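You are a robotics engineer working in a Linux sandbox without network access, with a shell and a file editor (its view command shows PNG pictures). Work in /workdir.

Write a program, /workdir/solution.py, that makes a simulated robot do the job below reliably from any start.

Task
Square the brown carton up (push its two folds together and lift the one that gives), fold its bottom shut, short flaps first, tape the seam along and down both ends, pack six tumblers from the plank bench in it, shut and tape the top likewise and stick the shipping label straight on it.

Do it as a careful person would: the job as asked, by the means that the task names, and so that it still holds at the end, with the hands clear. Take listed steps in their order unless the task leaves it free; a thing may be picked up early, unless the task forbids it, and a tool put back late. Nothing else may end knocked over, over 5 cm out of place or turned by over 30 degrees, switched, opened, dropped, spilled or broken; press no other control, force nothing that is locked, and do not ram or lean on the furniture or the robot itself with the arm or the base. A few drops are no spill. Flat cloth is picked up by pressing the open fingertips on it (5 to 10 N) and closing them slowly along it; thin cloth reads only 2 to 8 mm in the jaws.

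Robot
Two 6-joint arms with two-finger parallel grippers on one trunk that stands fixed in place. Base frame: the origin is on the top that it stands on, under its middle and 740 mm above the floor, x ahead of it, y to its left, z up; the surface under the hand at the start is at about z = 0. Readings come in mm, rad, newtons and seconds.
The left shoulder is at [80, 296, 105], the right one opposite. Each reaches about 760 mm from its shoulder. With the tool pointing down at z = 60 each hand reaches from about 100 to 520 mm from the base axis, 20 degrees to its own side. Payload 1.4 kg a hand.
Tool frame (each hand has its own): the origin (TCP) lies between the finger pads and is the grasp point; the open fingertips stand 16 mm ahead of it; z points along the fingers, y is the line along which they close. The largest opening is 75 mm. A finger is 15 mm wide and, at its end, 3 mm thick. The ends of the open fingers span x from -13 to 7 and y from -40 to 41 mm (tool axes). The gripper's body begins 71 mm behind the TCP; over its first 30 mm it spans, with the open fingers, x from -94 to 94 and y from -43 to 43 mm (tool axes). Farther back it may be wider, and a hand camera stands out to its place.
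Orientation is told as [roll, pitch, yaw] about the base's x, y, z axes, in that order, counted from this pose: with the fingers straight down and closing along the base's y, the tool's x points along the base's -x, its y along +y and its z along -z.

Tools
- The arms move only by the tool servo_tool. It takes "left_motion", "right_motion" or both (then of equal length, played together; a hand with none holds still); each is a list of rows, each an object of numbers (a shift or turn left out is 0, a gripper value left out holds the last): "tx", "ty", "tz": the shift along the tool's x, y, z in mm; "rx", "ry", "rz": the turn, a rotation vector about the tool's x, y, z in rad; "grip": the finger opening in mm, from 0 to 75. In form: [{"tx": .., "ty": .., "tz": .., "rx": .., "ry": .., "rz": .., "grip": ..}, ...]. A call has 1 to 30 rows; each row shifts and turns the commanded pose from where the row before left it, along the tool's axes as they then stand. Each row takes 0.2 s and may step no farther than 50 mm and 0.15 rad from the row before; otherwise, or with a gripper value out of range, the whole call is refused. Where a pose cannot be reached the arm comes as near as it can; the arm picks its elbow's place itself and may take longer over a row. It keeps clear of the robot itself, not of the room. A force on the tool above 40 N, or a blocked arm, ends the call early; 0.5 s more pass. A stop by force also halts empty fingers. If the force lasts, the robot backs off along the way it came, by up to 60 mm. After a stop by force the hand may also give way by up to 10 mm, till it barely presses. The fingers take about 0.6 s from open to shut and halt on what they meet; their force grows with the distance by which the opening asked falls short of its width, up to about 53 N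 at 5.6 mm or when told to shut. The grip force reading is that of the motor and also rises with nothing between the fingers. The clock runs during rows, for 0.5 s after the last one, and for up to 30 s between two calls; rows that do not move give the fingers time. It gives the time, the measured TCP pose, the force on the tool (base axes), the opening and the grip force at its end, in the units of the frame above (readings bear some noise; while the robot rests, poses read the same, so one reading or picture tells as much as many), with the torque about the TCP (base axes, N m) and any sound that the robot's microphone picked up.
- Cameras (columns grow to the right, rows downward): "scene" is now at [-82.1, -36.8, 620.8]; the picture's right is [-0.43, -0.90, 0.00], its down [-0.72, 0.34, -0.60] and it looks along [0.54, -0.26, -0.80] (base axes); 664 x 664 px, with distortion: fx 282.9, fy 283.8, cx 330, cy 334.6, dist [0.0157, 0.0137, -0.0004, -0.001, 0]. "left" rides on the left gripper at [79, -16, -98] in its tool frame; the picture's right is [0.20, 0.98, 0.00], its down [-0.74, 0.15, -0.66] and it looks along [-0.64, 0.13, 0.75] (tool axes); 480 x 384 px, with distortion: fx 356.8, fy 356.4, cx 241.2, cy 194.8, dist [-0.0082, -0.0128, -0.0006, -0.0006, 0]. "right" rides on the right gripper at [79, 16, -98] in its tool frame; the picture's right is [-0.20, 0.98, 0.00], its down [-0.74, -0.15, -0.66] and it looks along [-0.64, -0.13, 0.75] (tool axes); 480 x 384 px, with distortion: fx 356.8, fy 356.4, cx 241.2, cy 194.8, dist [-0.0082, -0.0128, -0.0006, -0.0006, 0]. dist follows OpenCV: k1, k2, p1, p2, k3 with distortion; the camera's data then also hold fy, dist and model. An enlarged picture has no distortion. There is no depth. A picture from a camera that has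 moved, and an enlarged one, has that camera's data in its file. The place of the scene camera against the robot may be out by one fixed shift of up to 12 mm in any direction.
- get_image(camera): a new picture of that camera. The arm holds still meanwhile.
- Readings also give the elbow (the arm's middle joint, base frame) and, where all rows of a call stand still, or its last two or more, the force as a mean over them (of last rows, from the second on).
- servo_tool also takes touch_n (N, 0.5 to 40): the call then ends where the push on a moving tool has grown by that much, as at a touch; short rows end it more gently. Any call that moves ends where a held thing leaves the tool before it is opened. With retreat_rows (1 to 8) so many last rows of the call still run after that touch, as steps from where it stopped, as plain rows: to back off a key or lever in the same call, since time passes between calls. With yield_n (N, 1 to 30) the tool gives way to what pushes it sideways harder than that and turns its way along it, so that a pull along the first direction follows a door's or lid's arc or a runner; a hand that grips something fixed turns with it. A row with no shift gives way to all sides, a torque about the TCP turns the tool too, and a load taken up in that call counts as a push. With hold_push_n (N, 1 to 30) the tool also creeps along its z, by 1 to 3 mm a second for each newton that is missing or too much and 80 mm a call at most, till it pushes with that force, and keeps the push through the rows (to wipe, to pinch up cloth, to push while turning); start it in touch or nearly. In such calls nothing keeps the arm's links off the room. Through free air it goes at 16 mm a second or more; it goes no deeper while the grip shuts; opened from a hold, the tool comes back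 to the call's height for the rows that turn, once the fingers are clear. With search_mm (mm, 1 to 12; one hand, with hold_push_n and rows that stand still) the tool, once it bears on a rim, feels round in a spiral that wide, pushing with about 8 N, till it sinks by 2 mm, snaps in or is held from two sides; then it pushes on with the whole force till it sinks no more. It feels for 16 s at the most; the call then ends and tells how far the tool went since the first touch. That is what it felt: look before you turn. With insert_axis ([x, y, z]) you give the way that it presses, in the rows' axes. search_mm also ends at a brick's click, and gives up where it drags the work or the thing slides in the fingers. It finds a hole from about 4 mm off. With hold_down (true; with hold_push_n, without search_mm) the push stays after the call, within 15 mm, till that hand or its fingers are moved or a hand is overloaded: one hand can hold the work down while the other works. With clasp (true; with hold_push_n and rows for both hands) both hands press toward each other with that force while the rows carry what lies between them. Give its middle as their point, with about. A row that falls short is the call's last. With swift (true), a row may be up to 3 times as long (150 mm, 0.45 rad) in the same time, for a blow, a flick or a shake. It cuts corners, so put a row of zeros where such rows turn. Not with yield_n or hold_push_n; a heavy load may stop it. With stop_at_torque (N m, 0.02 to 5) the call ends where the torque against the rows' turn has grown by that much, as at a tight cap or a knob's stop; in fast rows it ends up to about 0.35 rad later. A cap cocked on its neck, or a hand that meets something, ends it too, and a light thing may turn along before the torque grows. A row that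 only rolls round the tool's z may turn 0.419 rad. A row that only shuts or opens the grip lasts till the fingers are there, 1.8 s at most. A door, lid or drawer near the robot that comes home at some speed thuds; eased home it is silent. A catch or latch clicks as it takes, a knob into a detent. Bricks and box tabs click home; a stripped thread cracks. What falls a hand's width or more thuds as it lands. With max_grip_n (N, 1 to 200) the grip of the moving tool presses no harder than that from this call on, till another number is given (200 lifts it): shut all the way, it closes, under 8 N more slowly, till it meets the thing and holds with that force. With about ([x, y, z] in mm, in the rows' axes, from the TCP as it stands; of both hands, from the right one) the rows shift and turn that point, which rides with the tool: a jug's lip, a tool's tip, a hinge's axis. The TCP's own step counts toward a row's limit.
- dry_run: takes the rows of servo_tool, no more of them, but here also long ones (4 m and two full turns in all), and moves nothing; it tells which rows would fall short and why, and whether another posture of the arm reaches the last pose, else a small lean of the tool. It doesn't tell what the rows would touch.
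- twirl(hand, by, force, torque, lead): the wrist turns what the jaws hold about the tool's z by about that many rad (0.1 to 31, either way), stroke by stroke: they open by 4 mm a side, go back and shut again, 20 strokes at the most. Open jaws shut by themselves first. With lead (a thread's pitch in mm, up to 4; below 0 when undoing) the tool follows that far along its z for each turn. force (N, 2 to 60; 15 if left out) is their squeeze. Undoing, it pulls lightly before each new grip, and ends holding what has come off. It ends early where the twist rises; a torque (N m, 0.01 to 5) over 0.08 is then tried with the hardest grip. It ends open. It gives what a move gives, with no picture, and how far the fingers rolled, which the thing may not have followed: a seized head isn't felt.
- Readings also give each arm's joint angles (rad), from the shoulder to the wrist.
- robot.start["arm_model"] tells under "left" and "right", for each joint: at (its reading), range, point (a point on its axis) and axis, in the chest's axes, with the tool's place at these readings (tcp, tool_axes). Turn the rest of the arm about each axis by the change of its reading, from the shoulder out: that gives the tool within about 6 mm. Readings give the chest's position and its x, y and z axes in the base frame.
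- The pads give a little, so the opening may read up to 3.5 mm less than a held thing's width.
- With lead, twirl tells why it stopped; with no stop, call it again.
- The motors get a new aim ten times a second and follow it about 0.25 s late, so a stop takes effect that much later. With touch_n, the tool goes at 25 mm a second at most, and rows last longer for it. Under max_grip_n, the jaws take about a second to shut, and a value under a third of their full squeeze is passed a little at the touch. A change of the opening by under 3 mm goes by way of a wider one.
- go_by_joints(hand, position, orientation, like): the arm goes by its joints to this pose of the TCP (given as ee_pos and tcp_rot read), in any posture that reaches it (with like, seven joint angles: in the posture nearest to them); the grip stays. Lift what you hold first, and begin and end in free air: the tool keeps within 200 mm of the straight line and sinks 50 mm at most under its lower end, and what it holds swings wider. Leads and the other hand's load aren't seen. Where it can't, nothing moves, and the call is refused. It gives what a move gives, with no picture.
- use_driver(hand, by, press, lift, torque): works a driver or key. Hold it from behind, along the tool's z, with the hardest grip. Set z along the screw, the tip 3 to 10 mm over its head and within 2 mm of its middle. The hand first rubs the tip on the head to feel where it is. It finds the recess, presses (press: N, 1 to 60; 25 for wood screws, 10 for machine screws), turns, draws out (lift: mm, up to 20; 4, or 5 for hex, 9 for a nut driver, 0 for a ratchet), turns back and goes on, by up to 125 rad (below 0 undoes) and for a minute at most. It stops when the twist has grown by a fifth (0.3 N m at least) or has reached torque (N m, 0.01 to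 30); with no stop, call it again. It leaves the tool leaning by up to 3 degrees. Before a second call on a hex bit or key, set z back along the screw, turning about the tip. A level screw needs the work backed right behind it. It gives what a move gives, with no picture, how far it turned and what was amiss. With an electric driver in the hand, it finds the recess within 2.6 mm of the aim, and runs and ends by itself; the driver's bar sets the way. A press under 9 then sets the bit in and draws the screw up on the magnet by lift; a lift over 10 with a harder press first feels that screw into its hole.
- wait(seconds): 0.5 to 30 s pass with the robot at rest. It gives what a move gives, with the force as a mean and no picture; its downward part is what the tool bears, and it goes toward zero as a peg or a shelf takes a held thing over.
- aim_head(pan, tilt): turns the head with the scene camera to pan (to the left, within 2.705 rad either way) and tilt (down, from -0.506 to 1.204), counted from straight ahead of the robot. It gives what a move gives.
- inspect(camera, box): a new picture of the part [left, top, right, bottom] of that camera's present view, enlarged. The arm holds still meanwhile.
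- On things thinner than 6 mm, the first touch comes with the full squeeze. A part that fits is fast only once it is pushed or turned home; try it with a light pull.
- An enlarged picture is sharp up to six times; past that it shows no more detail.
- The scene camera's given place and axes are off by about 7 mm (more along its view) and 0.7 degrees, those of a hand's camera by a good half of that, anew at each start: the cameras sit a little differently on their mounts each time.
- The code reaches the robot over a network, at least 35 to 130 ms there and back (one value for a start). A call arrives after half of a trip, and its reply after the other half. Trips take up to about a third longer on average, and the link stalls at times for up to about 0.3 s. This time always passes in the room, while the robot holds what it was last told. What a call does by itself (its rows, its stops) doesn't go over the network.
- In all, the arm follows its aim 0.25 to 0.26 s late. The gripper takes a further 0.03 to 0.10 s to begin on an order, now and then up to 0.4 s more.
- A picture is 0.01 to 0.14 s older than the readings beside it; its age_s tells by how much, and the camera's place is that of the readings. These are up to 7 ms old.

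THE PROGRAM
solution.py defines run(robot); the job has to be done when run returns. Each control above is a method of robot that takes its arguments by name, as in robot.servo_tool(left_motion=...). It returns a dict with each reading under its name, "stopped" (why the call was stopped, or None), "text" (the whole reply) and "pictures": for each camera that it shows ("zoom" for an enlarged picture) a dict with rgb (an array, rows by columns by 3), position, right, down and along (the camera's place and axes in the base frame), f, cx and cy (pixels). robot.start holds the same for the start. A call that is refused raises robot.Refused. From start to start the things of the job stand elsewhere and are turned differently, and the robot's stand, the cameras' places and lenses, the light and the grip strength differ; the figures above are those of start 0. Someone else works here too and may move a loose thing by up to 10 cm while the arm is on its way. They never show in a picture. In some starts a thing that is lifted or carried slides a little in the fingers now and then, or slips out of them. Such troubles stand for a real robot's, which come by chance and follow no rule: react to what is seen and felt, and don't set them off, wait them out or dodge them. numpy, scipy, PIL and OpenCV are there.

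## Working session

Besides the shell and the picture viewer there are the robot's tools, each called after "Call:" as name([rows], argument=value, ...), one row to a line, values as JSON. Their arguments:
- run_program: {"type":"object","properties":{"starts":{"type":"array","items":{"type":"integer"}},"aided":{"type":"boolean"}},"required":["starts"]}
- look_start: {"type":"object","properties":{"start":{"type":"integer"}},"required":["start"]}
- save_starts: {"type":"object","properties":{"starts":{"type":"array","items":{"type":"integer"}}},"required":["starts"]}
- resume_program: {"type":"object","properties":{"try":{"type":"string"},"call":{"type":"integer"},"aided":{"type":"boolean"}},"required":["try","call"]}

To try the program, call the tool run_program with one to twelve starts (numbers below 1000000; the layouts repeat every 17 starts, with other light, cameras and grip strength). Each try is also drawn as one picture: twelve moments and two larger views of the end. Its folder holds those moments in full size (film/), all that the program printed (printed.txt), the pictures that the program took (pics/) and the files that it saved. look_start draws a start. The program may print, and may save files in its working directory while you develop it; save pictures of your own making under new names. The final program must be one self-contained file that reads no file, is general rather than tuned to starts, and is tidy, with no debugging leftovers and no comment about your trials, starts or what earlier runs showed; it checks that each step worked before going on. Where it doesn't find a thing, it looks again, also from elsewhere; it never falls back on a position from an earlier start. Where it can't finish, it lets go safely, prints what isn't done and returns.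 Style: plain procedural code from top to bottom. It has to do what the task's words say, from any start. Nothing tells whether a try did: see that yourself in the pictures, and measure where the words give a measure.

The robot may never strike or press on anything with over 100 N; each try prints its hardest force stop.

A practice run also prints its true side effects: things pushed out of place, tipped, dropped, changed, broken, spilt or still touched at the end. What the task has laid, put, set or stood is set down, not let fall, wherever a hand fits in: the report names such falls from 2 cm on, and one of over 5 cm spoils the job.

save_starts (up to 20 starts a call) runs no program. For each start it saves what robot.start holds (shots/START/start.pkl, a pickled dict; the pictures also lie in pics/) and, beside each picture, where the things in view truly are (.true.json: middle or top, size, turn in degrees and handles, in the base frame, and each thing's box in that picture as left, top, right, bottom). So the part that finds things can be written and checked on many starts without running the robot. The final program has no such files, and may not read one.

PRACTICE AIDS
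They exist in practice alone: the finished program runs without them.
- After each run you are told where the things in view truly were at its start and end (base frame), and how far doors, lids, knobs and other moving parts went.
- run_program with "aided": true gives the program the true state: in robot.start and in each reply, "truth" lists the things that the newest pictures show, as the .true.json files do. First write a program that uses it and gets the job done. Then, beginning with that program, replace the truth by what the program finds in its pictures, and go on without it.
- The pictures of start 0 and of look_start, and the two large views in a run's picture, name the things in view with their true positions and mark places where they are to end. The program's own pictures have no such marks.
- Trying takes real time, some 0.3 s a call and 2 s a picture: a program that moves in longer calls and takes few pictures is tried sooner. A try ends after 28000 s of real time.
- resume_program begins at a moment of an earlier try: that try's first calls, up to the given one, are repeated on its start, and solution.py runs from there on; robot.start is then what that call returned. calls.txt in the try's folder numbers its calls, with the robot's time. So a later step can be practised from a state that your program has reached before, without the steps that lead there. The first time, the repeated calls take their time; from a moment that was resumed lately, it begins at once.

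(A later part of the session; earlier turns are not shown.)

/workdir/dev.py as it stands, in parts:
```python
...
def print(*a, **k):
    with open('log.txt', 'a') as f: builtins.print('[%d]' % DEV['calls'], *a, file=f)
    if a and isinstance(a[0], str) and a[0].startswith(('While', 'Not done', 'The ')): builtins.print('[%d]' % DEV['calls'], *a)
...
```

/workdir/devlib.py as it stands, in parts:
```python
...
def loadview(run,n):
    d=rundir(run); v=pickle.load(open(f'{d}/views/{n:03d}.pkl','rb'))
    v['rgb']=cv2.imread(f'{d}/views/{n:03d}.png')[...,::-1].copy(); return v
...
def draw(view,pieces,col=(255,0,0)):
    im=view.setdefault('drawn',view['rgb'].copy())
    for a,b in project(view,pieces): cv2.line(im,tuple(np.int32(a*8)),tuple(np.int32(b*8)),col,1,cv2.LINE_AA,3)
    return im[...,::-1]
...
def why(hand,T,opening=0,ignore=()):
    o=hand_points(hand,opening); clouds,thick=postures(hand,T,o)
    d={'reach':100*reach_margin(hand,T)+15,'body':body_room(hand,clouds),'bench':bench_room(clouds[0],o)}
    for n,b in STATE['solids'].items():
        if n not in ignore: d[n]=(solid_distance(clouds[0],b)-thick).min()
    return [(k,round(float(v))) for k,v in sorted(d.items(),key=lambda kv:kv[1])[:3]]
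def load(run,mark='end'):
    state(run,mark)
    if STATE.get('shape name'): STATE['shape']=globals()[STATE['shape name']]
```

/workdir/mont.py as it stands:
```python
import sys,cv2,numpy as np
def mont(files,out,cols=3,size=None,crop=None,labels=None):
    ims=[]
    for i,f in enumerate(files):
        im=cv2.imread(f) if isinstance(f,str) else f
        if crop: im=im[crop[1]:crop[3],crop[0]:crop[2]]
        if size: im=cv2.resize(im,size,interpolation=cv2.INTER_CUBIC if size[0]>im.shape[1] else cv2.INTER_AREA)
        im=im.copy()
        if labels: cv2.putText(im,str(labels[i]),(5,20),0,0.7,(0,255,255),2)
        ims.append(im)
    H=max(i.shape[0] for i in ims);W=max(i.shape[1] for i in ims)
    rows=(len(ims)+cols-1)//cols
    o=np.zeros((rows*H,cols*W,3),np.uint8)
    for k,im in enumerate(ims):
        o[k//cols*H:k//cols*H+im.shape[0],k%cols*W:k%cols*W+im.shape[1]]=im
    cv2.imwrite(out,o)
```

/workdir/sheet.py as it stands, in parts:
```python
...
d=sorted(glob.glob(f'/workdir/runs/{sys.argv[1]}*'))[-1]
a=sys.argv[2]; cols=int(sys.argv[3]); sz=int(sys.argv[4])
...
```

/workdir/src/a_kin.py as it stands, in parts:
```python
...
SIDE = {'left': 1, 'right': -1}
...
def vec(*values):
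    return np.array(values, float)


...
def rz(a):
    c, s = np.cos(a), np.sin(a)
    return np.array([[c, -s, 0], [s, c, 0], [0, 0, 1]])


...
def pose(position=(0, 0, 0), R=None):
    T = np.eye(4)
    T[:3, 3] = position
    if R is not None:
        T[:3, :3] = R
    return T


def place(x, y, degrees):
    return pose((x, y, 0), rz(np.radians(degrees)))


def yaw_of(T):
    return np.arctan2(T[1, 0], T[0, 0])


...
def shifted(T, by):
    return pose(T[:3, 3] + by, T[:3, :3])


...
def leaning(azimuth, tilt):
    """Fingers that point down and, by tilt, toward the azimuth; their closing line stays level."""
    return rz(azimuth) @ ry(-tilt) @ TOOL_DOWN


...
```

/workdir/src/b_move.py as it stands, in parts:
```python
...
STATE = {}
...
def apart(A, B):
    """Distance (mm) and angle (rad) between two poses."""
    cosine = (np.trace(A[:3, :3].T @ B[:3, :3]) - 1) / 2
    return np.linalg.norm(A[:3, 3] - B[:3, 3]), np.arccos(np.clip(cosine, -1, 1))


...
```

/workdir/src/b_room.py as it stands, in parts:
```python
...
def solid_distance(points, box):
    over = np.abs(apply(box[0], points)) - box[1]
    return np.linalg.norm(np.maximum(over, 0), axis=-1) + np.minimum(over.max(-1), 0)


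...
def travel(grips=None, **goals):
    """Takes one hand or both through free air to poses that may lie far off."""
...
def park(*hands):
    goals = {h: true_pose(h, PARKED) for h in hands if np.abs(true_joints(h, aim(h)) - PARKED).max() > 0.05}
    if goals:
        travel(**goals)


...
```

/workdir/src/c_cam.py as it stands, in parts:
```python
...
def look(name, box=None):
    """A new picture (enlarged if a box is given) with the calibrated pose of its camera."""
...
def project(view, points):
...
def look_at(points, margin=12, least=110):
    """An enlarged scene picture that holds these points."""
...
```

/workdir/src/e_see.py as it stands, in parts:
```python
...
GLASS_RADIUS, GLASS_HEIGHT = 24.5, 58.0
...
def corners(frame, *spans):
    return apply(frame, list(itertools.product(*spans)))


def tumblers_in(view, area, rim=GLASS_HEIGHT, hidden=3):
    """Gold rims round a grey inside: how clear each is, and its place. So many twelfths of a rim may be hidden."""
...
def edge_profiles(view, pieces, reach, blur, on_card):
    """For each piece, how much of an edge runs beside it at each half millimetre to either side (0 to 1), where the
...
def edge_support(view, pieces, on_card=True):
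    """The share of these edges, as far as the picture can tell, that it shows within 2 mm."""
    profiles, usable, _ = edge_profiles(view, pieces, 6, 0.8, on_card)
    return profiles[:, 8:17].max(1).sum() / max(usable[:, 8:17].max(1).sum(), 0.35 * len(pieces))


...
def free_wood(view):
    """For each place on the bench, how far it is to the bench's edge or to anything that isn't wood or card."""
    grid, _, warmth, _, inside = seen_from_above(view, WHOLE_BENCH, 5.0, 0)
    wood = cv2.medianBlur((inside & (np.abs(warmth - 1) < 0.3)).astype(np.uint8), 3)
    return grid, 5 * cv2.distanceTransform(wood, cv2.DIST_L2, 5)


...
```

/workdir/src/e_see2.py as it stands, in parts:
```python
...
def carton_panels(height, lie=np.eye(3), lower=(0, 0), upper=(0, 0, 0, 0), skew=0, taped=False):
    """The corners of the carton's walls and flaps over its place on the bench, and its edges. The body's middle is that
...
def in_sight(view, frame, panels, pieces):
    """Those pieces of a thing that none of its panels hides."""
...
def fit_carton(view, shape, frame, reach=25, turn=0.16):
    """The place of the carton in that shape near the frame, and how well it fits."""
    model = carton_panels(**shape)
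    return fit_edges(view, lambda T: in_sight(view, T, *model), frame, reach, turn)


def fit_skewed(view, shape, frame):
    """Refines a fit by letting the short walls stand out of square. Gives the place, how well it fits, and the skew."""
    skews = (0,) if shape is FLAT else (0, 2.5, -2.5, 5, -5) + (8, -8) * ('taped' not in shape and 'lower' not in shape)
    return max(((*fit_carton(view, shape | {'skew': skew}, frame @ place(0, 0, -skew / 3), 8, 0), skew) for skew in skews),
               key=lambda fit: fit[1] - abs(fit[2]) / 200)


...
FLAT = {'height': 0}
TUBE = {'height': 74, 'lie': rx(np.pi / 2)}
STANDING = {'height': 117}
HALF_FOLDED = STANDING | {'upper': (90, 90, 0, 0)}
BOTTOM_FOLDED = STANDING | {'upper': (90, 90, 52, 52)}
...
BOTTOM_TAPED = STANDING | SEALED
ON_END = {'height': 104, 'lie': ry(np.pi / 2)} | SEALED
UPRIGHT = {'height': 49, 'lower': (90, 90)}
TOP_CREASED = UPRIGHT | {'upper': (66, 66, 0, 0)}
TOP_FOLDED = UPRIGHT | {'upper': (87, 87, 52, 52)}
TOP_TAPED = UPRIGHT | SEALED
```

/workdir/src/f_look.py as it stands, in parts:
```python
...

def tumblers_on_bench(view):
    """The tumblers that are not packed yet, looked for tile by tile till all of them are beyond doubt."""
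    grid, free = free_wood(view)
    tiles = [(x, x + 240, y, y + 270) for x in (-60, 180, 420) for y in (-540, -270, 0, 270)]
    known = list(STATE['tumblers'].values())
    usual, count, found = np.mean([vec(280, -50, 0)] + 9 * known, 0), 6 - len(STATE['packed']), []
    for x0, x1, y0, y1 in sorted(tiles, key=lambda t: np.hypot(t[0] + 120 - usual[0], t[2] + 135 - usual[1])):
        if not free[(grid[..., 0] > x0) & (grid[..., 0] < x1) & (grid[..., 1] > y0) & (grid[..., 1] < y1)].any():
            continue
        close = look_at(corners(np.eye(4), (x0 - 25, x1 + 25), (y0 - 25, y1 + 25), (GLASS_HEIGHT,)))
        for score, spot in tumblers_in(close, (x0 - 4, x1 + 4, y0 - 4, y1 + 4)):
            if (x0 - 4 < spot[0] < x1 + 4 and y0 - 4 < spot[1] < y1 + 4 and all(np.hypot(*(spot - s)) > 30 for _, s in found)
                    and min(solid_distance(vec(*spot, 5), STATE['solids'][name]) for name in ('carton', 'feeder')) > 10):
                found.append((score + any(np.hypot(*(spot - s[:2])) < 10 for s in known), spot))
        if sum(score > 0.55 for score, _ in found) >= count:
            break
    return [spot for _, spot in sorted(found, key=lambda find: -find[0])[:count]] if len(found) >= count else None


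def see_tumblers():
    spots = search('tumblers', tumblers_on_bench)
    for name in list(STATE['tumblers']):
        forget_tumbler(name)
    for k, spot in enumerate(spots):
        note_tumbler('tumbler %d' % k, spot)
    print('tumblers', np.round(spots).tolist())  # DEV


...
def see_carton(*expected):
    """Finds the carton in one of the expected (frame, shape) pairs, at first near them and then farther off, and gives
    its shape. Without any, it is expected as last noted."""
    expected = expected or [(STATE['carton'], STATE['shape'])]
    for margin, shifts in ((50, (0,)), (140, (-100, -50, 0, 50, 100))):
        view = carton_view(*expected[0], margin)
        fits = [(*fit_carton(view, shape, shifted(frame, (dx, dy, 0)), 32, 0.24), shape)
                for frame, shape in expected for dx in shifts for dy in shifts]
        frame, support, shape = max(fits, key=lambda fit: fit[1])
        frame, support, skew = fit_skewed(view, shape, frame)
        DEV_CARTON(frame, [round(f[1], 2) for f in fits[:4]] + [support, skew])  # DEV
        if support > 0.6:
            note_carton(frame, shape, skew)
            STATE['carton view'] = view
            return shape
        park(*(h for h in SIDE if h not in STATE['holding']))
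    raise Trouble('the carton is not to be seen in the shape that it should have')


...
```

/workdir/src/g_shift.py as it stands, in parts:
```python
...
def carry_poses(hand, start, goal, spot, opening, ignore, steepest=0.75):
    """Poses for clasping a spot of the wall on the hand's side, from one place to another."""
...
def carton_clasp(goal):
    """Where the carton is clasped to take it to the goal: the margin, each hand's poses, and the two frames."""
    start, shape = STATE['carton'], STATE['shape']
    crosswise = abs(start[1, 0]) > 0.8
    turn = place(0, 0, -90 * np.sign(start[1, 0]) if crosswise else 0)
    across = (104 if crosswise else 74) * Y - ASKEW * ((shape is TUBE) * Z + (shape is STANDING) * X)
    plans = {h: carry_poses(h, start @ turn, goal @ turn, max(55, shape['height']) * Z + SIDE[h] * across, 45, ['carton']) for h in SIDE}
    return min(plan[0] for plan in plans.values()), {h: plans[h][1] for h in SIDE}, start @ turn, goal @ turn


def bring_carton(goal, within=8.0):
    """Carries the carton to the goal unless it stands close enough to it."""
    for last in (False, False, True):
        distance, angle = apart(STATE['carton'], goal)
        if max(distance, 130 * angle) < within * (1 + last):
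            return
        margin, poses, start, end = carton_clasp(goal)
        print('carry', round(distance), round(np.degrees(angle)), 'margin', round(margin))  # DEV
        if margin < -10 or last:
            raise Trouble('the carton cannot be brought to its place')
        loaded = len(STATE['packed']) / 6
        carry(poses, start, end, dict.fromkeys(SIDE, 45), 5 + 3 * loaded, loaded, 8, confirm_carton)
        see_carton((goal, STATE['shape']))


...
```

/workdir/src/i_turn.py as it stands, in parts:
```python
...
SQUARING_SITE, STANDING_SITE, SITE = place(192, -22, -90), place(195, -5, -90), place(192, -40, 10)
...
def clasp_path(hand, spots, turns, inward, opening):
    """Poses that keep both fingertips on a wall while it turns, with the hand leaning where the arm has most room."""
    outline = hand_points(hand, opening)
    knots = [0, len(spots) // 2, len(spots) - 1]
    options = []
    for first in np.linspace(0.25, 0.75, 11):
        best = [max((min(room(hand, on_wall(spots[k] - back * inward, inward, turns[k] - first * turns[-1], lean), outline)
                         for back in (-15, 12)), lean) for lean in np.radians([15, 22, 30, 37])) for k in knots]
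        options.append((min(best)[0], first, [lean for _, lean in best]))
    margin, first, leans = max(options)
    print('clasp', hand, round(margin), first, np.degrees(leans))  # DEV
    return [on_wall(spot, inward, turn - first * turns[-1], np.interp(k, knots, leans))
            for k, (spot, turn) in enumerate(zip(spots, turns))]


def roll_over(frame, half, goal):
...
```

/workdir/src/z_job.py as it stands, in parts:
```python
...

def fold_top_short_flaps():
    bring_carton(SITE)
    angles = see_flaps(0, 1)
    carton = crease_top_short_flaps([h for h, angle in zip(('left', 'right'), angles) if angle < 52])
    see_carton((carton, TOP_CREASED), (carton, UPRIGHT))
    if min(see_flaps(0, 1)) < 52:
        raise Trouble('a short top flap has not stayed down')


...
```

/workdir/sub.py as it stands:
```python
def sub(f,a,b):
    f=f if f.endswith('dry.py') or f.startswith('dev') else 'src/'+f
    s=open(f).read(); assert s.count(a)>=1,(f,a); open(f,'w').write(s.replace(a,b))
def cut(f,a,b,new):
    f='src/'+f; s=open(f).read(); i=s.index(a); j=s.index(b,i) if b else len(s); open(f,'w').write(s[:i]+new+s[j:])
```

View /workdir/v/a.png

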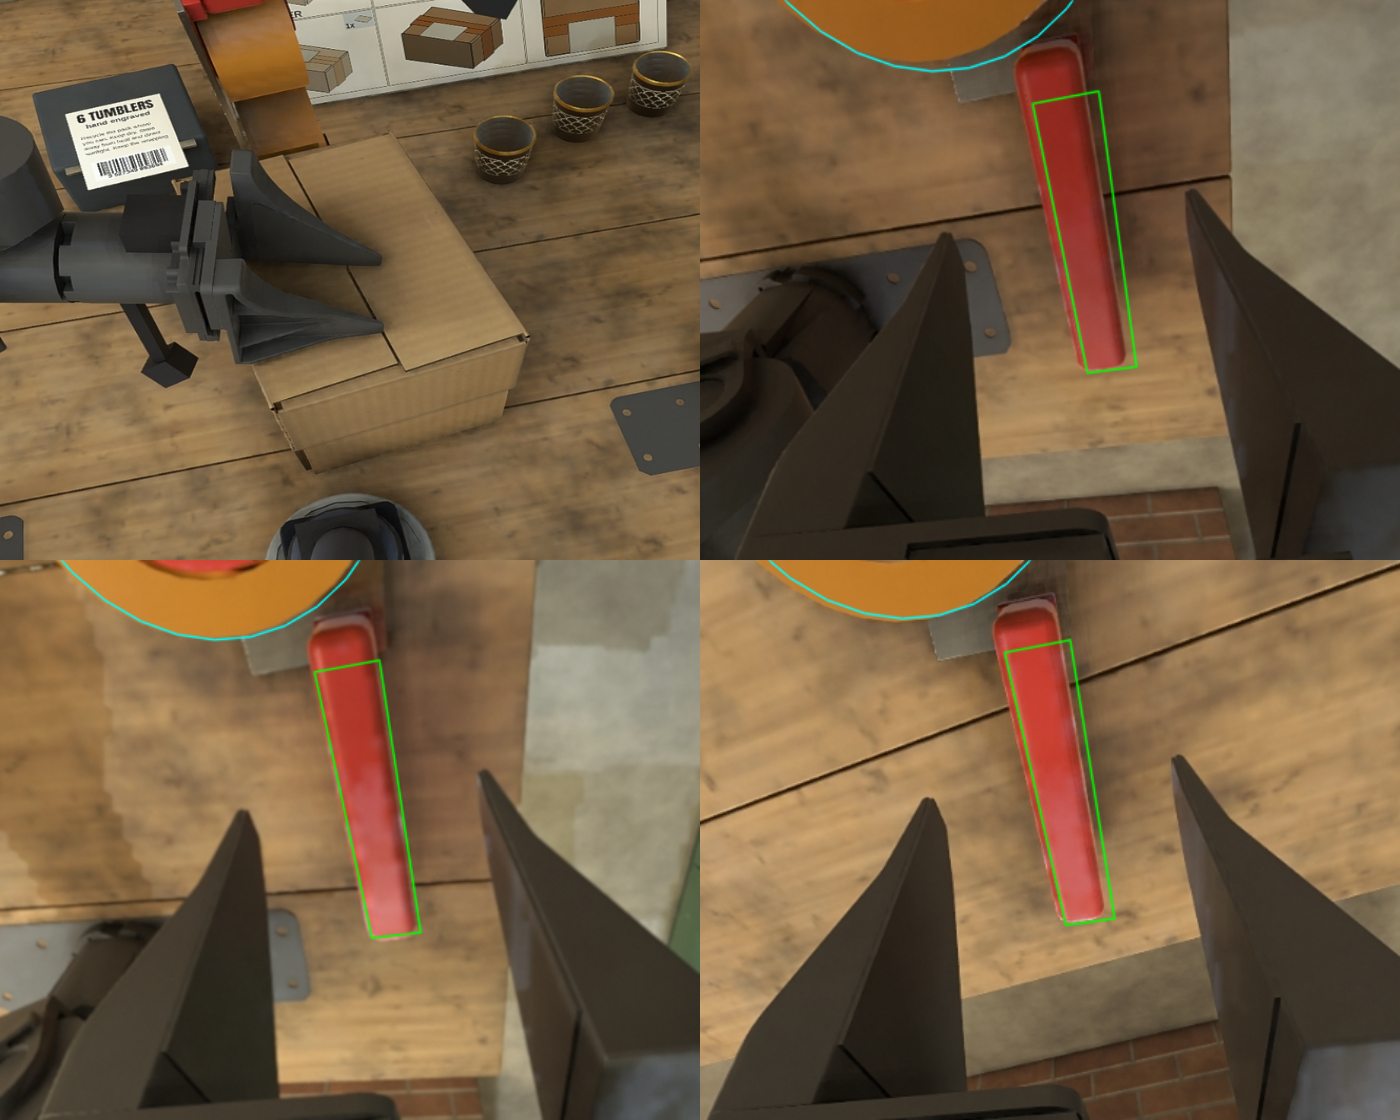

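```bash
cd /workdir && cat sheet.py | head -8; HIDE='^\[[0-9]+\] +(tight)' ./o 083_start1 396 425; sed -n '/^def edge_profiles/,/^def seen_from_above/p' src/e_see.py | head -90; cat > t.py <<'E'
from devlib import *
run='083_start1'
load(run,'fold_top_short_flaps'); v=loadview(run,425); print(v['carton'][:2,3])
tr=place(189,-36,10)
for nm,T,col in (('fit',STATE['carton'],(255,0,0)),('true',tr,(0,255,0))):
    pcs=in_sight(v,T,*carton_panels(**TOP_CREASED)); print(nm,edge_support(v,pcs)); im=draw(v,pcs,col)
cv2.imwrite('v/a.png',im)
for g in (v['carton'],tr,STATE['carton']):
    f,s=fit_carton(v,TOP_CREASED,g,32,0.24); print(f[:2,3],np.degrees(yaw_of(f)),s)
E
python3 t.py
```

```text
# usage: sheet.py run first last cols size
import sys,glob,cv2
from mont import mont
d=sorted(glob.glob(f'/workdir/runs/{sys.argv[1]}*'))[-1]
a=sys.argv[2]; cols=int(sys.argv[3]); sz=int(sys.argv[4])
fs=sorted(glob.glob(d+'/views/*.png'),key=lambda f:int(f.split('/')[-1].split('.')[0]))
num=lambda f:int(f.split('/')[-1].split('.')[0])
if a.startswith('last'): fs=fs[-int(a[4:]):]
/workdir/runs/083_start1
[409] C=([180,35,47.0],10,90) Ft=1 I=([192,-36,8.0],10) Lt=1 Rt=112
[423] C=([177,36,47.0],9,90) Ft=1 I=([189,-35,8.0],9) Kt=1 Lt=112 Rt=67
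[425] carton [220 -30] 11.1 [0.61 0.6 0.6 0 ]
[425] C=([177,35,47.0],10,90) Ft=1 I=([189,-36,8.0],10) Kt=1 Lt=66 Rt=67
[425] flap 0 59 0.7
[425] flap 1 80 0.65
[425] flaps [59, 80, 0, 0]
[425] MARK fold_top_short_flaps clock 770.1 real 902 cpu 87
def edge_profiles(view, pieces, reach, blur, on_card):
    """For each piece, how much of an edge runs beside it at each half millimetre to either side (0 to 1), where the
    picture can tell, and the step in pixels across it."""
    ends = project(view, pieces)
    along = ends[:, 1] - ends[:, 0]
    scale = 0.5 * view['K'][0, 0] / np.linalg.norm(pieces.mean(1) - view['T'][:3, 3], axis=1)
    across = along[:, ::-1] * [1, -1] * (scale / (np.linalg.norm(along, axis=1) + 1e-6))[:, None]
    offsets = np.arange(-2 * reach, 2 * reach + 1)
    uv = (ends[:, None, None, 0] + np.linspace(0.1, 0.9, 7)[:, None, None] * along[:, None, None]
          + offsets[:, None] * across[:, None, None]).astype(np.float32).reshape(-1, len(offsets), 2)
    usable = card_colour(view) if on_card else np.ones(view['rgb'].shape[:2], np.uint8)
    usable = cv2.remap(usable, uv, None, cv2.INTER_NEAREST).reshape(len(pieces), 7, -1).min(1)
    values = cv2.remap(tones(view), uv, None, cv2.INTER_LINEAR, borderMode=cv2.BORDER_REPLICATE)
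    slope = gaussian_filter1d(values.reshape(len(pieces), 7, -1, 3), 2 * blur, axis=2, order=1) * 5 * blur
    strength = np.linalg.norm(np.median(slope, 1) * [1, 0.5, 0], axis=2)
    return usable * strength ** 2 / (strength ** 2 + 0.07 ** 2), usable, across


def fit_edges(view, pieces_at, frame, reach=25, turn=0.16, on_card=True):
    """Slides and turns a thing on the bench till its edges lie on the picture's. pieces_at gives the edges in sight for
    a pose. Gives the pose and the share of them that the picture bears out."""
    for span, swing_by, blur in ((reach, turn, 1.6), (5, 0, 1.0), (2.5, 0, 0.7)):
        best = (-1, None)
        shifts = np.linspace(-span, span, 2 * max(7, round(span / 1.6)) + 1)
        tries = np.stack(np.meshgrid(shifts, shifts, np.linspace(-1, 1, 9) * min(0.04, span / 150)), -1).reshape(-1, 3)
        for yaw in np.arange(-round(swing_by / 0.08), round(swing_by / 0.08) + 1) * 0.08:
            start = frame @ pose(R=rz(yaw))
            pieces = pieces_at(start)
            width = int(1.5 * span + 12)
            profiles, _, across = edge_profiles(view, pieces, width, blur, on_card)
            middle = pieces.mean(1)
            moves = [X, Y, np.cross(Z, middle - start[:3, 3]) / 100]
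            gains = np.array([((project(view, middle + d) - project(view, middle)) * across).sum(1) for d in moves])
            places = 2 * width + (tries * [1, 1, 100]) @ (gains / (across ** 2).sum(1))
            low = np.clip(places.astype(int), 0, 4 * width - 1)
            share, index = np.clip(places - low, 0, 1), np.arange(len(pieces))
            scores = (profiles[index, low] * (1 - share) + profiles[index, low + 1] * share).mean(1)
            dx, dy, twist = tries[scores.argmax()]
            best = max(best, (scores.max(), shifted(start @ pose(R=rz(twist)), (dx, dy, 0))), key=lambda option: option[0])
        frame = best[1]
    return frame, edge_support(view, pieces_at(frame), on_card)


def edge_support(view, pieces, on_card=True):
    """The share of these edges, as far as the picture can tell, that it shows within 2 mm."""
    profiles, usable, _ = edge_profiles(view, pieces, 6, 0.8, on_card)
    return profiles[:, 8:17].max(1).sum() / max(usable[:, 8:17].max(1).sum(), 0.35 * len(pieces))


# ---------------------------------------------------------------- the things on the bench

WHOLE_BENCH = (-120, 900, -1000, 600)
FLAT_EDGES = pieces_of([((x, s * 48, FLAT_TOP), (x, s * 112, FLAT_TOP)) for s in (1, -1) for x in (-169, -33, -27.5, 167)]
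                       + [((x, -44, 9), (x, 44, 9)) for x in (-172, 171)]
                       + [((a, s * y, FLAT_TOP), (b, s * y, FLAT_TOP)) for s in (1, -1)
                          for a, b, y in ((-166, -35, 112.5), (-25, 165, 116))])
ROLLER, ROLL, ROLL_RADIUS, HANDLE_HEIGHT = vec(231, -34, 0), vec(125, 26.5, 0), 54.0, 29.0
LEAFLET_UP = vec(0.5, 0, 0.866)


def flat_carton_guesses(view):
    """The flat carton shows as a smooth brown sheet with two dark slots. Its x runs from the short panel to the long."""
    grid, light, warmth, _, inside = seen_from_above(view, WHOLE_BENCH, 3.0, FLAT_TOP)
    brown = inside & (np.abs(warmth - 1) < 0.3)
    slots = np.minimum(cv2.morphologyEx(light, cv2.MORPH_BLACKHAT, np.ones((5, 5), np.uint8)), 0.35) / 0.35
    rough = np.abs(cv2.GaussianBlur(light, (0, 0), 1.2) - cv2.GaussianBlur(light, (0, 0), 4))
    smooth = np.where(brown, 1 - np.minimum(rough / 0.03, 1), 0)
    return match_shape(grid * [1, 1, 0], [
        (cv2.dilate(slots * inside, np.ones((2, 2))), np.vstack([patch(-31, -29, 50, 110), patch(-31, -29, -110, -50)])),
        (2 * smooth, np.vstack([patch(-160, -45, -105, 105, 4), patch(-15, 160, -105, 105, 4)]))], 4, 3)


def label_guesses(view):
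    """The label shows white on the dark feeder. Its x runs into the feeder."""
    grid, light, warmth, _, inside = seen_from_above(view, WHOLE_BENCH, 4.0, LABEL_HEIGHT)
    level = np.median(light[inside & (np.abs(warmth - 1) < 0.15)])
    white, dark = (inside & (warmth < 0.6) & (s * (light - level) > 0.15) for s in (1, -1))
    around = np.vstack([patch(58, 86, -54, 54), patch(-20, 58, 44, 56), patch(-20, 58, -56, -44)])
    return match_shape(grid, [(white, patch(-46, 46, -34, 34)), (dark, around)], 8, 2)


def red_parts(view):
    """Where the picture is red, or pink from the gloss on what is red."""
    _, warmth, redness = tones(view).transpose(2, 0, 1)
    return redness > 0.26 + 0.2 * np.maximum(warmth - 1, 0)


def gun_guesses(view):
    """The gun shows by its red handle and hub."""
    grid, _, _, redness, inside = seen_from_above(view, WHOLE_BENCH, 4.0, HANDLE_HEIGHT)
[195.03 -38.59]
fit 0.6012653534218633
true 0.7892595928417261
[219.74 -29.87] 10.820610681365135 0.6071171986327691
[220.47 -29.6 ] 10.954929658551372 0.6032252984894423
[220.37 -29.89] 11.059343096002976 0.6012653534218633
```

View /workdir/v/a.png

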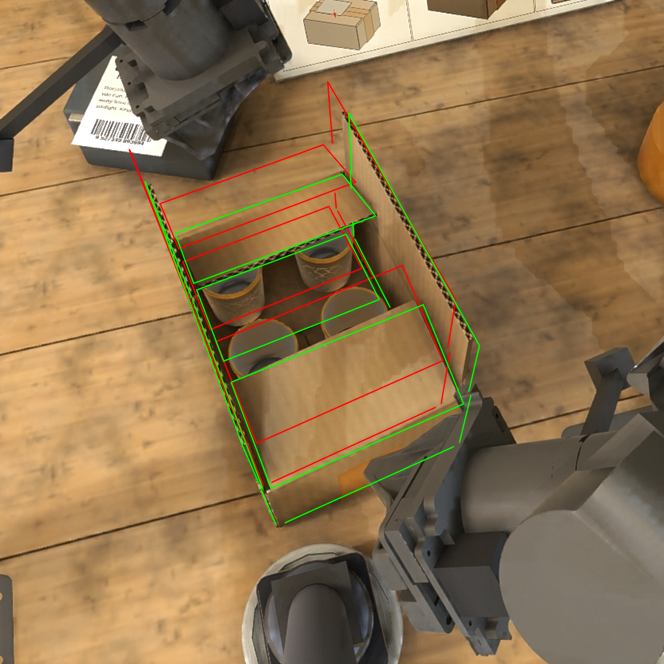

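```bash
cd /workdir && sed -i 's#^d=sorted.*#import os; d=f"/workdir/runs/{sys.argv[1]}"; d=d if os.path.isdir(d) else sorted(glob.glob(d+"*"))[-1]#' sheet.py && python3 - <<'E'
from sub import sub, cut
cut('e_see.py',"def fit_edges(","def edge_support",'''def edge_matches(view, pieces_at, frame, span, turn, blur, on_card, count=1):
    """The best few poses, apart from each other, within that span and turn of the frame."""
    shifts = np.linspace(-span, span, 2 * max(7, round(span / 1.6)) + 1)
    tries = np.stack(np.meshgrid(shifts, shifts, np.linspace(-1, 1, 9) * min(0.04, span / 150)), -1).reshape(-1, 3)
    width, found = int(1.5 * span + 12), []
    for yaw in np.arange(-round(turn / 0.08), round(turn / 0.08) + 1) * 0.08:
        start = frame @ pose(R=rz(yaw))
        pieces = pieces_at(start)
        profiles, _, across = edge_profiles(view, pieces, width, blur, on_card)
        middle = pieces.mean(1)
        moves = [X, Y, np.cross(Z, middle - start[:3, 3]) / 100]
        gains = np.array([((project(view, middle + d) - project(view, middle)) * across).sum(1) for d in moves])
        places = 2 * width + (tries * [1, 1, 100]) @ (gains / (across ** 2).sum(1))
        low = np.clip(places.astype(int), 0, 4 * width - 1)
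        share, index = np.clip(places - low, 0, 1), np.arange(len(pieces))
        scores = (profiles[index, low] * (1 - share) + profiles[index, low + 1] * share).mean(1)
        found.append(np.column_stack([scores, tries + (0, 0, yaw)]))
    found, poses = np.vstack(found), []
    while len(found) and len(poses) < count:
        _, dx, dy, twist = found[found[:, 0].argmax()]
        poses.append(shifted(frame @ pose(R=rz(twist)), (dx, dy, 0)))
        found = found[np.hypot(found[:, 1] - dx, found[:, 2] - dy) > 10]
    return poses


def fit_edges(view, pieces_at, frame, reach=25, turn=0.16, on_card=True):
    """Slides and turns a thing on the bench till its edges lie on the picture's. pieces_at gives the edges in sight for
    a pose. Gives the pose and the share of them that the picture bears out."""
    fits = []
    for T in edge_matches(view, pieces_at, frame, reach, turn, 1.6, on_card, 1 + reach // 10):
        for span, blur in ((5, 1.0), (2.5, 0.7)):
            T = edge_matches(view, pieces_at, T, span, 0, blur, on_card)[0]
        fits.append((T, edge_support(view, pieces_at(T), on_card)))
    return max(fits, key=lambda fit: fit[1])


''')
E
grep -n "fit_edges\|fit_carton(" src/*.py | cut -c1-170
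cat > t.py <<'E'
from devlib import *
import re,time
from multiprocessing import Pool
SH={n:globals()[n] for n in 'FLAT TUBE STANDING HALF_FOLDED BOTTOM_FOLDED BOTTOM_TAPED ON_END UPRIGHT TOP_CREASED TOP_FOLDED TOP_TAPED'.split()}
MK={'square_up':'TUBE','stand_bottom_up':'STANDING','fold_bottom_short_flaps':'HALF_FOLDED','fold_bottom_long_flaps':'BOTTOM_FOLDED','tape_bottom':'BOTTOM_TAPED','pack':'UPRIGHT','fold_top_short_flaps':'TOP_CREASED','fold_top':'TOP_FOLDED','tape_top':'TOP_TAPED'}
def one(d):
    run=d[5:]; out=run+': '
    for mk,sh in MK.items():
        if not os.path.exists(d+'/mark_%s.pkl'%mk): continue
        load(run,mk); v=STATE['carton view']; fr=STATE['carton']; v=loadview(run,v['call'])
        tr=[t for t in v['truth'] if t['name']=='brown carton inside']
        g=np.random.default_rng(1); t=time.time()
        f,s=fit_carton(v,SH[sh],v['carton'] if sh in('TOP_CREASED',) else fr@place(*g.uniform(-15,15,2),g.uniform(-6,6)),32,0.24); f,s,k=fit_skewed(v,SH[sh],f)
        out+='%s %.2f/%d '%(sh[:5],s,apart(f,fr)[0])
    return out+' t%.1f'%(time.time()-t)
if __name__=='__main__':
    for l in Pool(2).map(one,sorted(glob.glob('runs/08[123]*'))): print(l)
E
OMP_NUM_THREADS=1 python3 t.py
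```

```text
src/e_see.py:161:def fit_edges(view, pieces_at, frame, reach=25, turn=0.16, on_card=True):
src/e_see.py:306:    return best[0], fit_edges(view, lambda T: apply(T, face), best[1], 12, 0, False)[0]
src/e_see2.py:42:def fit_carton(view, shape, frame, reach=25, turn=0.16):
src/e_see2.py:45:    return fit_edges(view, lambda T: in_sight(view, T, *model), frame, reach, turn)
src/e_see2.py:51:    return max(((*fit_carton(view, shape | {'skew': skew}, frame @ place(0, 0, -skew / 3), 8, 0), skew) for skew in skews),
src/f_look.py:85:        frame, support = max((fit_carton(close, FLAT, guess @ place(0, 0, turn)) for turn in (0, 180)), key=lambda fit: fit[1])
src/f_look.py:138:        fits = [(*fit_carton(view, shape, shifted(frame, (dx, dy, 0)), 32, 0.24), shape)
src/f_look.py:163:    seen, support = fit_carton(view, shape, frame, 14, 0)
src/k_tape.py:184:    carton, support, skew = fit_skewed(view, bare, fit_carton(view, bare, STATE['carton'], 16, 0.08)[0])
081_start0: TUBE 0.94/1 STAND 0.87/0 HALF_ 0.89/2 BOTTO 0.90/0  t1.0
081_start2: TUBE 0.88/0 STAND 0.84/0 HALF_ 0.80/0 BOTTO 0.79/2 BOTTO 0.77/1 UPRIG 0.86/0 TOP_C 0.82/0 TOP_F 0.84/0 TOP_T 0.88/1  t0.9
081_start4: TUBE 0.92/0 STAND 0.92/0 HALF_ 0.92/1 BOTTO 0.94/0  t1.0
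081_start9: TUBE 0.92/0 STAND 0.86/0 HALF_ 0.80/0 BOTTO 0.83/1 BOTTO 0.84/0  t0.7
082_start0: TUBE 0.92/1 STAND 0.86/0 HALF_ 0.88/0 BOTTO 0.91/0 BOTTO 0.88/0 UPRIG 0.91/0 TOP_C 0.80/0 TOP_F 0.87/0 TOP_T 0.87/0  t0.8
082_start1: TUBE 0.91/0 STAND 0.86/1 HALF_ 0.80/0 BOTTO 0.82/0  t1.5
082_start4: TUBE 0.92/0 STAND 0.92/1 HALF_ 0.92/0 BOTTO 0.94/0 BOTTO 0.89/0 UPRIG 0.92/0 TOP_C 0.83/0 TOP_F 0.87/0  t0.8
082_start9: TUBE 0.92/2 STAND 0.83/1 HALF_ 0.77/0 BOTTO 0.84/0  t1.5
083_start1: TUBE 0.92/0 STAND 0.87/0 HALF_ 0.79/0 BOTTO 0.80/0 BOTTO 0.81/0 UPRIG 0.87/0 TOP_C 0.84/31  t1.3
083_start10: TUBE 0.91/0  t1.2
083_start3: TUBE 0.94/0 STAND 0.85/0 HALF_ 0.84/0 BOTTO 0.87/0 BOTTO 0.83/0 UPRIG 0.86/0 TOP_C 0.82/0 TOP_F 0.83/0 TOP_T 0.86/0  t0.9
083_start9: TUBE 0.92/0 STAND 0.84/1 HALF_ 0.76/0 BOTTO 0.83/0 BOTTO 0.84/2 UPRIG 0.83/0 TOP_C 0.79/0 TOP_F 0.84/0 TOP_T 0.87/0  t0.8
```

```bash
cd /workdir && sed -n '/^def tumblers_in/,/^def [a-z_]*(/p' src/e_see.py; ./o 083_start10 60 147 | grep -v take; cat > t.py <<'E'
from devlib import *
load('083_start10','square_up')
m,poses,a,b=carton_clasp(STANDING_SITE)
print(m, STATE['label'][:2,3])
for h in SIDE:
    for T in poses[h]: print(h,T[:3,3].round(),why(h,T,45,['carton']))
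E
python3 t.py
```

```text
def tumblers_in(view, area, rim=GLASS_HEIGHT, hidden=3):
    """Gold rims round a grey inside: how clear each is, and its place. So many twelfths of a rim may be hidden."""
    x0, x1, y0, y1 = area
    grid, light, warmth, _, inside = seen_from_above(view, (x0 - 30, x1 + 30, y0 - 30, y1 + 30), 1.0, rim)
    gold = np.where(inside, np.minimum(warmth, 1.3) + 0.5 * light, 0)
    ring, within = disc(22, 24), disc(15, 19)
    contrast = np.sort([mean_under(gold, ring[ring @ rz(a)[:, 0] > 22], 1) - mean_under(gold, within[
        within @ rz(a)[:, 0] > 0.96 * np.linalg.norm(within, axis=1)], 1) for a in np.arange(12) * np.pi / 6], axis=0)
    score = np.minimum(contrast[hidden:hidden + 4], 1).mean(0) * (mean_under((warmth < 0.85) & inside, disc(0, 18), 1) > 0.5)
    found = []
    for at in peaks(score, 6, 35):
        if score[at] > 0.36:
            near = np.maximum(score - 0.8 * score[at], 0) * (np.linalg.norm(grid - grid[at], axis=2) < 5)
            found.append((score[at], np.tensordot(near, grid[..., :2], 2) / near.sum()))
    return found


# ---------------------------------------------------------------- fitting edges

def pieces_of(lines, length=20.0):
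/workdir/runs/083_start10
[61] tumblers [[301.0, -44.0], [331.0, 63.0], [274.0, 144.0], [162.0, 197.0], [151.0, 91.0], [191.0, 17.0]]
[63] gun [127.69 -504.71] -7.789219629335125 0.6415094339622641
[63] MARK survey clock 86.8 real 138 cpu 29
[63] berth 14 [90 -10]
[63] route 21.993 7
[63] relocate left 0 [380 140]
[72] relocate left 0 [460 100]
[81] relocate left 0 [360 220]
[90] relocate left 0 [460 200]
[99] relocate right 0.3 [420 -400]
[109] relocate right 0.3 [520 -60]
[119] slide feeder 14
[121] confirm label (np.float64(0.05494800391621539), np.float64(0.0028086058304268094))
[137] tumblers [[417.0, -394.0], [516.0, -62.0], [463.0, 101.0], [462.0, 200.0], [362.0, 220.0], [382.0, 138.0]]
[137] relocate right 0 [420 -400]
[147] MARK make_room clock 237.8 real 291 cpu 38
[147] route 21.993 7
[147] drag 194 8 margin 18
-13.250079177382446 [ 388.51 -173.85]
left [182. 191. 152.] [('body', 12), ('reach', 38), ('bench', 147)]
left [183. 180.  82.] [('body', -12), ('reach', 63), ('bench', 77)]
left [185. 166.  82.] [('body', -13), ('reach', 62), ('bench', 77)]
left [195. 109.  82.] [('body', 23), ('reach', 67), ('bench', 77)]
left [195. 125.  82.] [('body', 16), ('reach', 66), ('bench', 77)]
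left [195. 134. 152.] [('body', 31), ('reach', 68), ('bench', 147)]
right [210. -85. 162.] [('body', 74), ('reach', 75), ('label', 137)]
right [209. -74.  92.] [('body', 59), ('reach', 81), ('bench', 87)]
right [208. -61.  92.] [('body', 66), ('reach', 82), ('bench', 87)]
right [ 195. -119.   92.] [('body', 15), ('reach', 71), ('bench', 87)]
right [ 195. -135.   92.] [('body', 10), ('reach', 71), ('bench', 87)]
right [ 195. -144.  162.] [('body', 35), ('reach', 56), ('gun', 133)]
```

```bash
cd /workdir && grep -h -E "carry |STOP" runs/08[123]*/log.txt | cut -c1-170 | awk '{printf "%s; ", $0} END {print ""}' | fold -w 220; cat > t.py <<'E'
from devlib import *
load('083_start10','square_up')
start=STATE['carton']@place(0,0,90); goal=STANDING_SITE@place(0,0,90)
for ahead in (0,10,20):
  for op in (45,30):
    for st in (0.75,1.1):
        print(ahead,op,st,[round(carry_poses(h,start,goal,74*Z+ahead*X+SIDE[h]*(104*Y-5*Z),op,['carton'],st)[0]) for h in SIDE])
E
python3 t.py
```

```text
[157] carry 52 0 margin 14; [163] carry 15 0 margin 14; [166] carry 69 5 margin -3; [170] carry 58 7 margin -3; [196] carry 53 4 margin 12; [242]    STOP ["right hand out of reach, approached as far as the arm can: row 3
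 (row 3: the arm would meet the robot's body; short by 5.0 mm and 0.0 rad)"]; [243]    STOP ["right hand out of reach, approached as far as the arm can: row 1 (row 1: the arm would meet the robot's body; short by 7.0 mm 
and 0.0 rad)"]; [315]    STOP ["right hand out of reach, approached as far as the arm can: row 3 (row 3: the arm would meet the robot's body; short by 4.0 mm and 0.0 rad)"]; [316]    STOP ["right hand out of reach, appro
ached as far as the arm can: row 1 (row 1: the arm would meet the robot's body; short by 6.0 mm and 0.0 rad)"]; [167] carry 76 2 margin 14; [279] carry 15 2 margin 14; [293] carry 14 2 margin 14; [183] carry 54 5 margin 
-5; [162] carry 54 5 margin -2; [275] carry 15 1 margin 14; [289] carry 14 3 margin 14; [193] carry 47 4 margin 11; [199] carry 14 0 margin 9; [230] carry 9 2 margin 14; [251]    STOP ["right hand out of reach, approache
d as far as the arm can: row 4 (row 4: the arm would meet the robot's body; short by 8.0 mm and 0.0 rad)"]; [252]    STOP ["right hand out of reach, approached as far as the arm can: row 1 (row 1: the arm would meet the 
robot's body; short by 7.0 mm and 0.0 rad)"]; [167] carry 63 0 margin 14; [279] carry 8 7 margin 14; [468]    STOP ['stopped in row 2 (left hand): the arm was blocked (hand on something outside); the commanded pose is no
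w the measured one']; [481]    STOP ["right hand out of reach, approached as far as the arm can: row 17 (row 17: the arm would meet the robot's body; short by 9.0 mm and 0.035 rad)"]; [184] carry 58 6 margin -13; [236] c
arry 57 5 margin -11; [170] carry 53 2 margin 2; [292] carry 13 2 margin 14; [473] carry 8 2 margin 14; [176] carry 50 3 margin 11; [297] carry 11 1 margin 14; 
0 45 0.75 [-13, 10]
0 45 1.1 [-2, 14]
0 30 0.75 [-13, 10]
0 30 1.1 [-2, 14]
10 45 0.75 [-3, 14]
10 45 1.1 [7, 14]
10 30 0.75 [-3, 14]
10 30 1.1 [7, 14]
20 45 0.75 [7, 14]
20 45 1.1 [14, 14]
20 30 0.75 [7, 14]
20 30 1.1 [14, 14]
```

```bash
cd /workdir && python3 - <<'E'
from sub import sub, cut
cut('g_shift.py',"    plans = {h: carry_poses(h, start @ turn","def bring_carton",'''    options = []
    for ahead in (0, 8, 16):
        spot = vec(ahead, 0, max(55, shape['height']))
        plans = {h: carry_poses(h, start @ turn, goal @ turn, spot + SIDE[h] * across, 45, ['carton']) for h in SIDE}
        options.append((min(plan[0] for plan in plans.values()), {h: plans[h][1] for h in SIDE}, start @ turn, goal @ turn))
        if options[-1][0] > 5 or shape is not TUBE:
            break
    return max(options, key=lambda option: option[0])


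''')
sub('g_shift.py',"if margin < -10 or last:","if margin < -20 or last:")
cut('f_look.py',"def tumblers_on_bench","def see_tumblers",'''def bench_closeups(view, first):
    """Enlarged pictures of the bench, tile by tile from a first place on, each with its tile. Last, the left hand's
    camera looks at what the carton hides."""
    grid, free = free_wood(view)
    tiles = [(x, x + 240, y, y + 270) for x in (-60, 180, 420) for y in (-540, -270, 0, 270)]
    for x0, x1, y0, y1 in sorted(tiles, key=lambda t: np.hypot(t[0] + 120 - first[0], t[2] + 135 - first[1])):
        if free[(grid[..., 0] > x0) & (grid[..., 0] < x1) & (grid[..., 1] > y0) & (grid[..., 1] < y1)].any():
            yield look_at(corners(np.eye(4), (x0 - 25, x1 + 25), (y0 - 25, y1 + 25), (GLASS_HEIGHT,))), (x0 - 4, x1 + 4, y0 - 4, y1 + 4)
    for y in (230, 110) * (STATE['shape'] is not FLAT):
        travel(left=pose((400, y, 165), leaning(-1.45, 0.1)))
        close = look('left')
        park('left')
        yield close, (300, 500, y - 220, y - 20)


def tumblers_on_bench(view):
    """The tumblers that are not packed yet, looked for till all of them are beyond doubt."""
    known, count, found = list(STATE['tumblers'].values()), 6 - len(STATE['packed']), []
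    for close, (x0, x1, y0, y1) in bench_closeups(view, np.mean([vec(280, -50, 0)] + 9 * known, 0)):
        for score, spot in tumblers_in(close, (x0, x1, y0, y1)):
            if (x0 < spot[0] < x1 and y0 < spot[1] < y1 and all(np.hypot(*(spot - s)) > 30 for _, s in found)
                    and min(solid_distance(vec(*spot, 5), STATE['solids'][name]) for name in ('carton', 'feeder')) > 10):
                found.append((score + any(np.hypot(*(spot - s[:2])) < 10 for s in known), spot))
        if sum(score > 0.55 for score, _ in found) >= count:
            break
    return [spot for _, spot in sorted(found, key=lambda find: -find[0])[:count]] if len(found) >= count else None


''')
sub('f_look.py',"for margin, shifts in ((50, (0,)), (140, (-100, -50, 0, 50, 100))):","for margin, shifts, needed in ((50, (0,), 0.7), (140, (-100, -50, 0, 50, 100), 0.62)):")
sub('f_look.py',"        if support > 0.6:\n            note_carton","        if support > needed:\n            note_carton")
E
cat src/l_label.py; cat > t.py <<'E'
from devlib import *
load('083_start10','square_up')
for y in (230,110):
    T=pose((400, y, 165), leaning(-1.45, 0.1)); print(why('left',T,75))
ims=[]
for c in (553,566):
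    v=loadview('083_start3',c); print([(t['name'],t.get('centre'),t.get('yaw')) for t in v['truth'] if 'label' in t['name']]); ims.append(v['rgb'][...,::-1])
cv2.imwrite('v/a.png',np.hstack(ims))
E
python3 t.py
```

```text
# ---------------------------------------------------------------- the label

LABEL_SITES = [place(240, -60, 30), place(200, 40, 10), place(200, -40, -20), place(230, 40, 35), place(260, -100, 30),
               place(200, 40, -25), place(180, 100, 0), place(220, -120, 0), place(200, -120, 35)]
LABEL_OUTLINE = np.array([(x, y, z) for x, z in ((50, -18), (0, -5)) for y in (-38, 38)], float)


def pinch(azimuth, lean, up, back=0):
    """The fingers above and below the label's free end, in the label's frame."""
    return fingers_at(vec(-35, -20 * np.sin(azimuth), 0) - back * rz(azimuth) @ X, wedge(azimuth, np.pi / 2 - lean, up))


def laying_poses(spot, azimuth, up, pitch):
    """The label hangs steeply, touches down with its far end and is bent down along the spot."""
    x, z = 50 - 85 * np.cos(pitch + 0.08), 85 * np.sin(pitch + 0.08)
    return [spot @ pose((along, 0, height), ry(pitch)) @ pose(35 * X) @ pinch(azimuth, 0, up)
            for along, height in ((x, z + 40), (x, z + 10), (x, z - 2), (x - 10, z - 14), (x - 24, z - 32), (-28, 22))]


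def dab_poses(hand, spot, alongs, other=None):
    """The roomiest way to press the fingertips on the label at these places along it: above each, then on it."""
    turns = (leaning(-SIDE[hand] * azimuth, tilt) @ rz(roll)
             for tilt in (0.3, 0.5, 0.7) for azimuth in (0.9, 1.25, 0.5, 1.6) for roll in (0, 0.7, -0.7))
    return roomiest(hand, ([fingers_at(apply(spot, (x, 0, z)), R) for x in alongs for z in (35, 0)] for R in turns),
                    36, ['carton'], other, ample=12)


def label_plan():
    """The best way to pick the label and to lay it along the seam on one half of the carton, with the carton where it
    stands or at another site: its margin, the site, the hand, the poses for both and for the helping hand, the spot."""
    label, here, best = STATE['label'], STATE['carton'], (-np.inf,)
    for site in [here] + LABEL_SITES:
        note_carton(here, TOP_TAPED)
        limit = 14 if site is here else min(14, carton_clasp(site)[0] + 8, sweep_room(
            frames_along([here, site], 50), pieces_of(loop(rectangle(-104, 104, -74, 74, 73)))[:, 0],
            [box for name, box in STATE['solids'].items() if name != 'carton']))
        note_carton(site, TOP_TAPED)
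        for hand, azimuth, up in itertools.product(('right', 'left'), np.radians([0, 25, -25, 50, -50, 75, -75]), (1, -1)):
            if best[0] >= limit:
                break
            ways = ([shifted(label @ pinch(azimuth, lean, up, 35), 50 * Z), label @ pinch(azimuth, lean, up, 35),
                     label @ pinch(azimuth, lean, up), shifted(label @ pinch(azimuth, lean, up), 75 * Z)] for lean in (0.4, 0.5, 0.3))
            picking, pick = roomiest(hand, ways, 30, ['label', 'feeder'], ample=limit)
            for side, turn, pitch in itertools.product((-1, 1), (0, 180), (1.0, 1.15)):
                if picking <= best[0]:
                    break
                spot = site @ place(0, 26 * side, turn) @ pose(97 * Z)
                laying, lay = roomiest(hand, [laying_poses(spot, azimuth, up, pitch)], 0, ample=picking)
                if laying > best[0]:
                    helping, help_poses = dab_poses(OTHER[hand], spot, [32], arm_at(hand, lay[-1], 0))
                    if min(laying, helping + 2) > best[0]:
                        best = (min(laying, helping + 2), site, hand, pick, lay, help_poses, spot, azimuth, up)
        if best[0] >= 11:
            break
    note_carton(here, TOP_TAPED)
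    print('label plan', round(best[0]), best[1][:2, 3], round(np.degrees(yaw_of(best[1]))), best[2], np.degrees(best[7]), best[8])  # DEV
    return best


def confirm_label():
    seen = label_near(STATE['label'])
    print('confirm label', seen is not None and apart(seen, STATE['label']))  # DEV
    if seen is None or apart(seen, STATE['label'])[0] > 6:
        raise Trouble('the label has been moved')


def lay_label(hand, pick, lay, help_poses, azimuth, up):
    """Pinches the label off the feeder and lays it; the other hand pins it while the fingers slide off."""
    helper = OTHER[hand]
    park(helper)
    travel({hand: 30}, **{hand: pick[0]})
    confirm_label()
    lead = steer(hand, pick[1], within=2, step=15)
    steer(hand, pick[2], lead=lead, within=2)
    set_grip(hand, 0, max_grip_n=200)
    STATE['holding'][hand] = ('label', None, None)
    STATE['held'][hand] = apply(inverse(pinch(azimuth, 0, up)), LABEL_OUTLINE)
    move(step=6, **{hand: pick[3]})
    snap([STATE['label'][:3, 3] + s * vec(100, 100, 50) for s in (1, -1)])  # DEV
    STATE['labelled'] = True
    del STATE['solids']['label']
    travel(**{hand: lay[0]})
    lead = 0 * Z
    for T in lay[1:]:
        lead = steer(hand, T, lead=lead, within=2, step=6)
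    STATE['held'][hand] = np.zeros((0, 3))
    travel({helper: 36}, **{helper: help_poses[0]})
    dab(helper, help_poses[1], 8)
    snap()  # DEV
    let_go(hand, 16)
    move(step=6, **{hand: aim(hand) @ pose(-50 * Z)})
    move(step=15, **{helper: help_poses[0], hand: raised(hand, aim(hand), 20)})
    park('left', 'right')


def dab(hand, T, push):
    """Presses straight down at T, without a sideways slide."""
    lead = steer(hand, shifted(T, 14 * Z), within=2, axes=(1, 1, 0))
    move(step=6, **{hand: shifted(pushing(hand, T, -push * Z), lead)})


def smooth_label(spot):
    """Presses the label on from its middle to its ends."""
    plans = [(*dab_poses(h, spot, (0, 36, -20, -38)), h) for h in SIDE]
    _, poses, hand = max(plans, key=lambda plan: plan[0])
    travel({hand: 36}, **{hand: poses[0]})
    for above, T in zip(poses[::2], poses[1::2]):
        move(step=20, **{hand: above})
        dab(hand, T, 8)
        move(step=12, **{hand: above})
    park(hand)
[('reach', 17), ('carton', 71), ('tumbler 4', 90)]
[('reach', 9), ('carton', 51), ('tumbler 2', 90)]
[('shipping label', [398.0, -196.0, 75.0], -45.0), ('label feeder', [421.0, -173.0, 38.0], -45.0)]
[('shipping label', [398.0, -196.0, 75.0], -45.0), ('label feeder', [421.0, -173.0, 38.0], -45.0)]
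```

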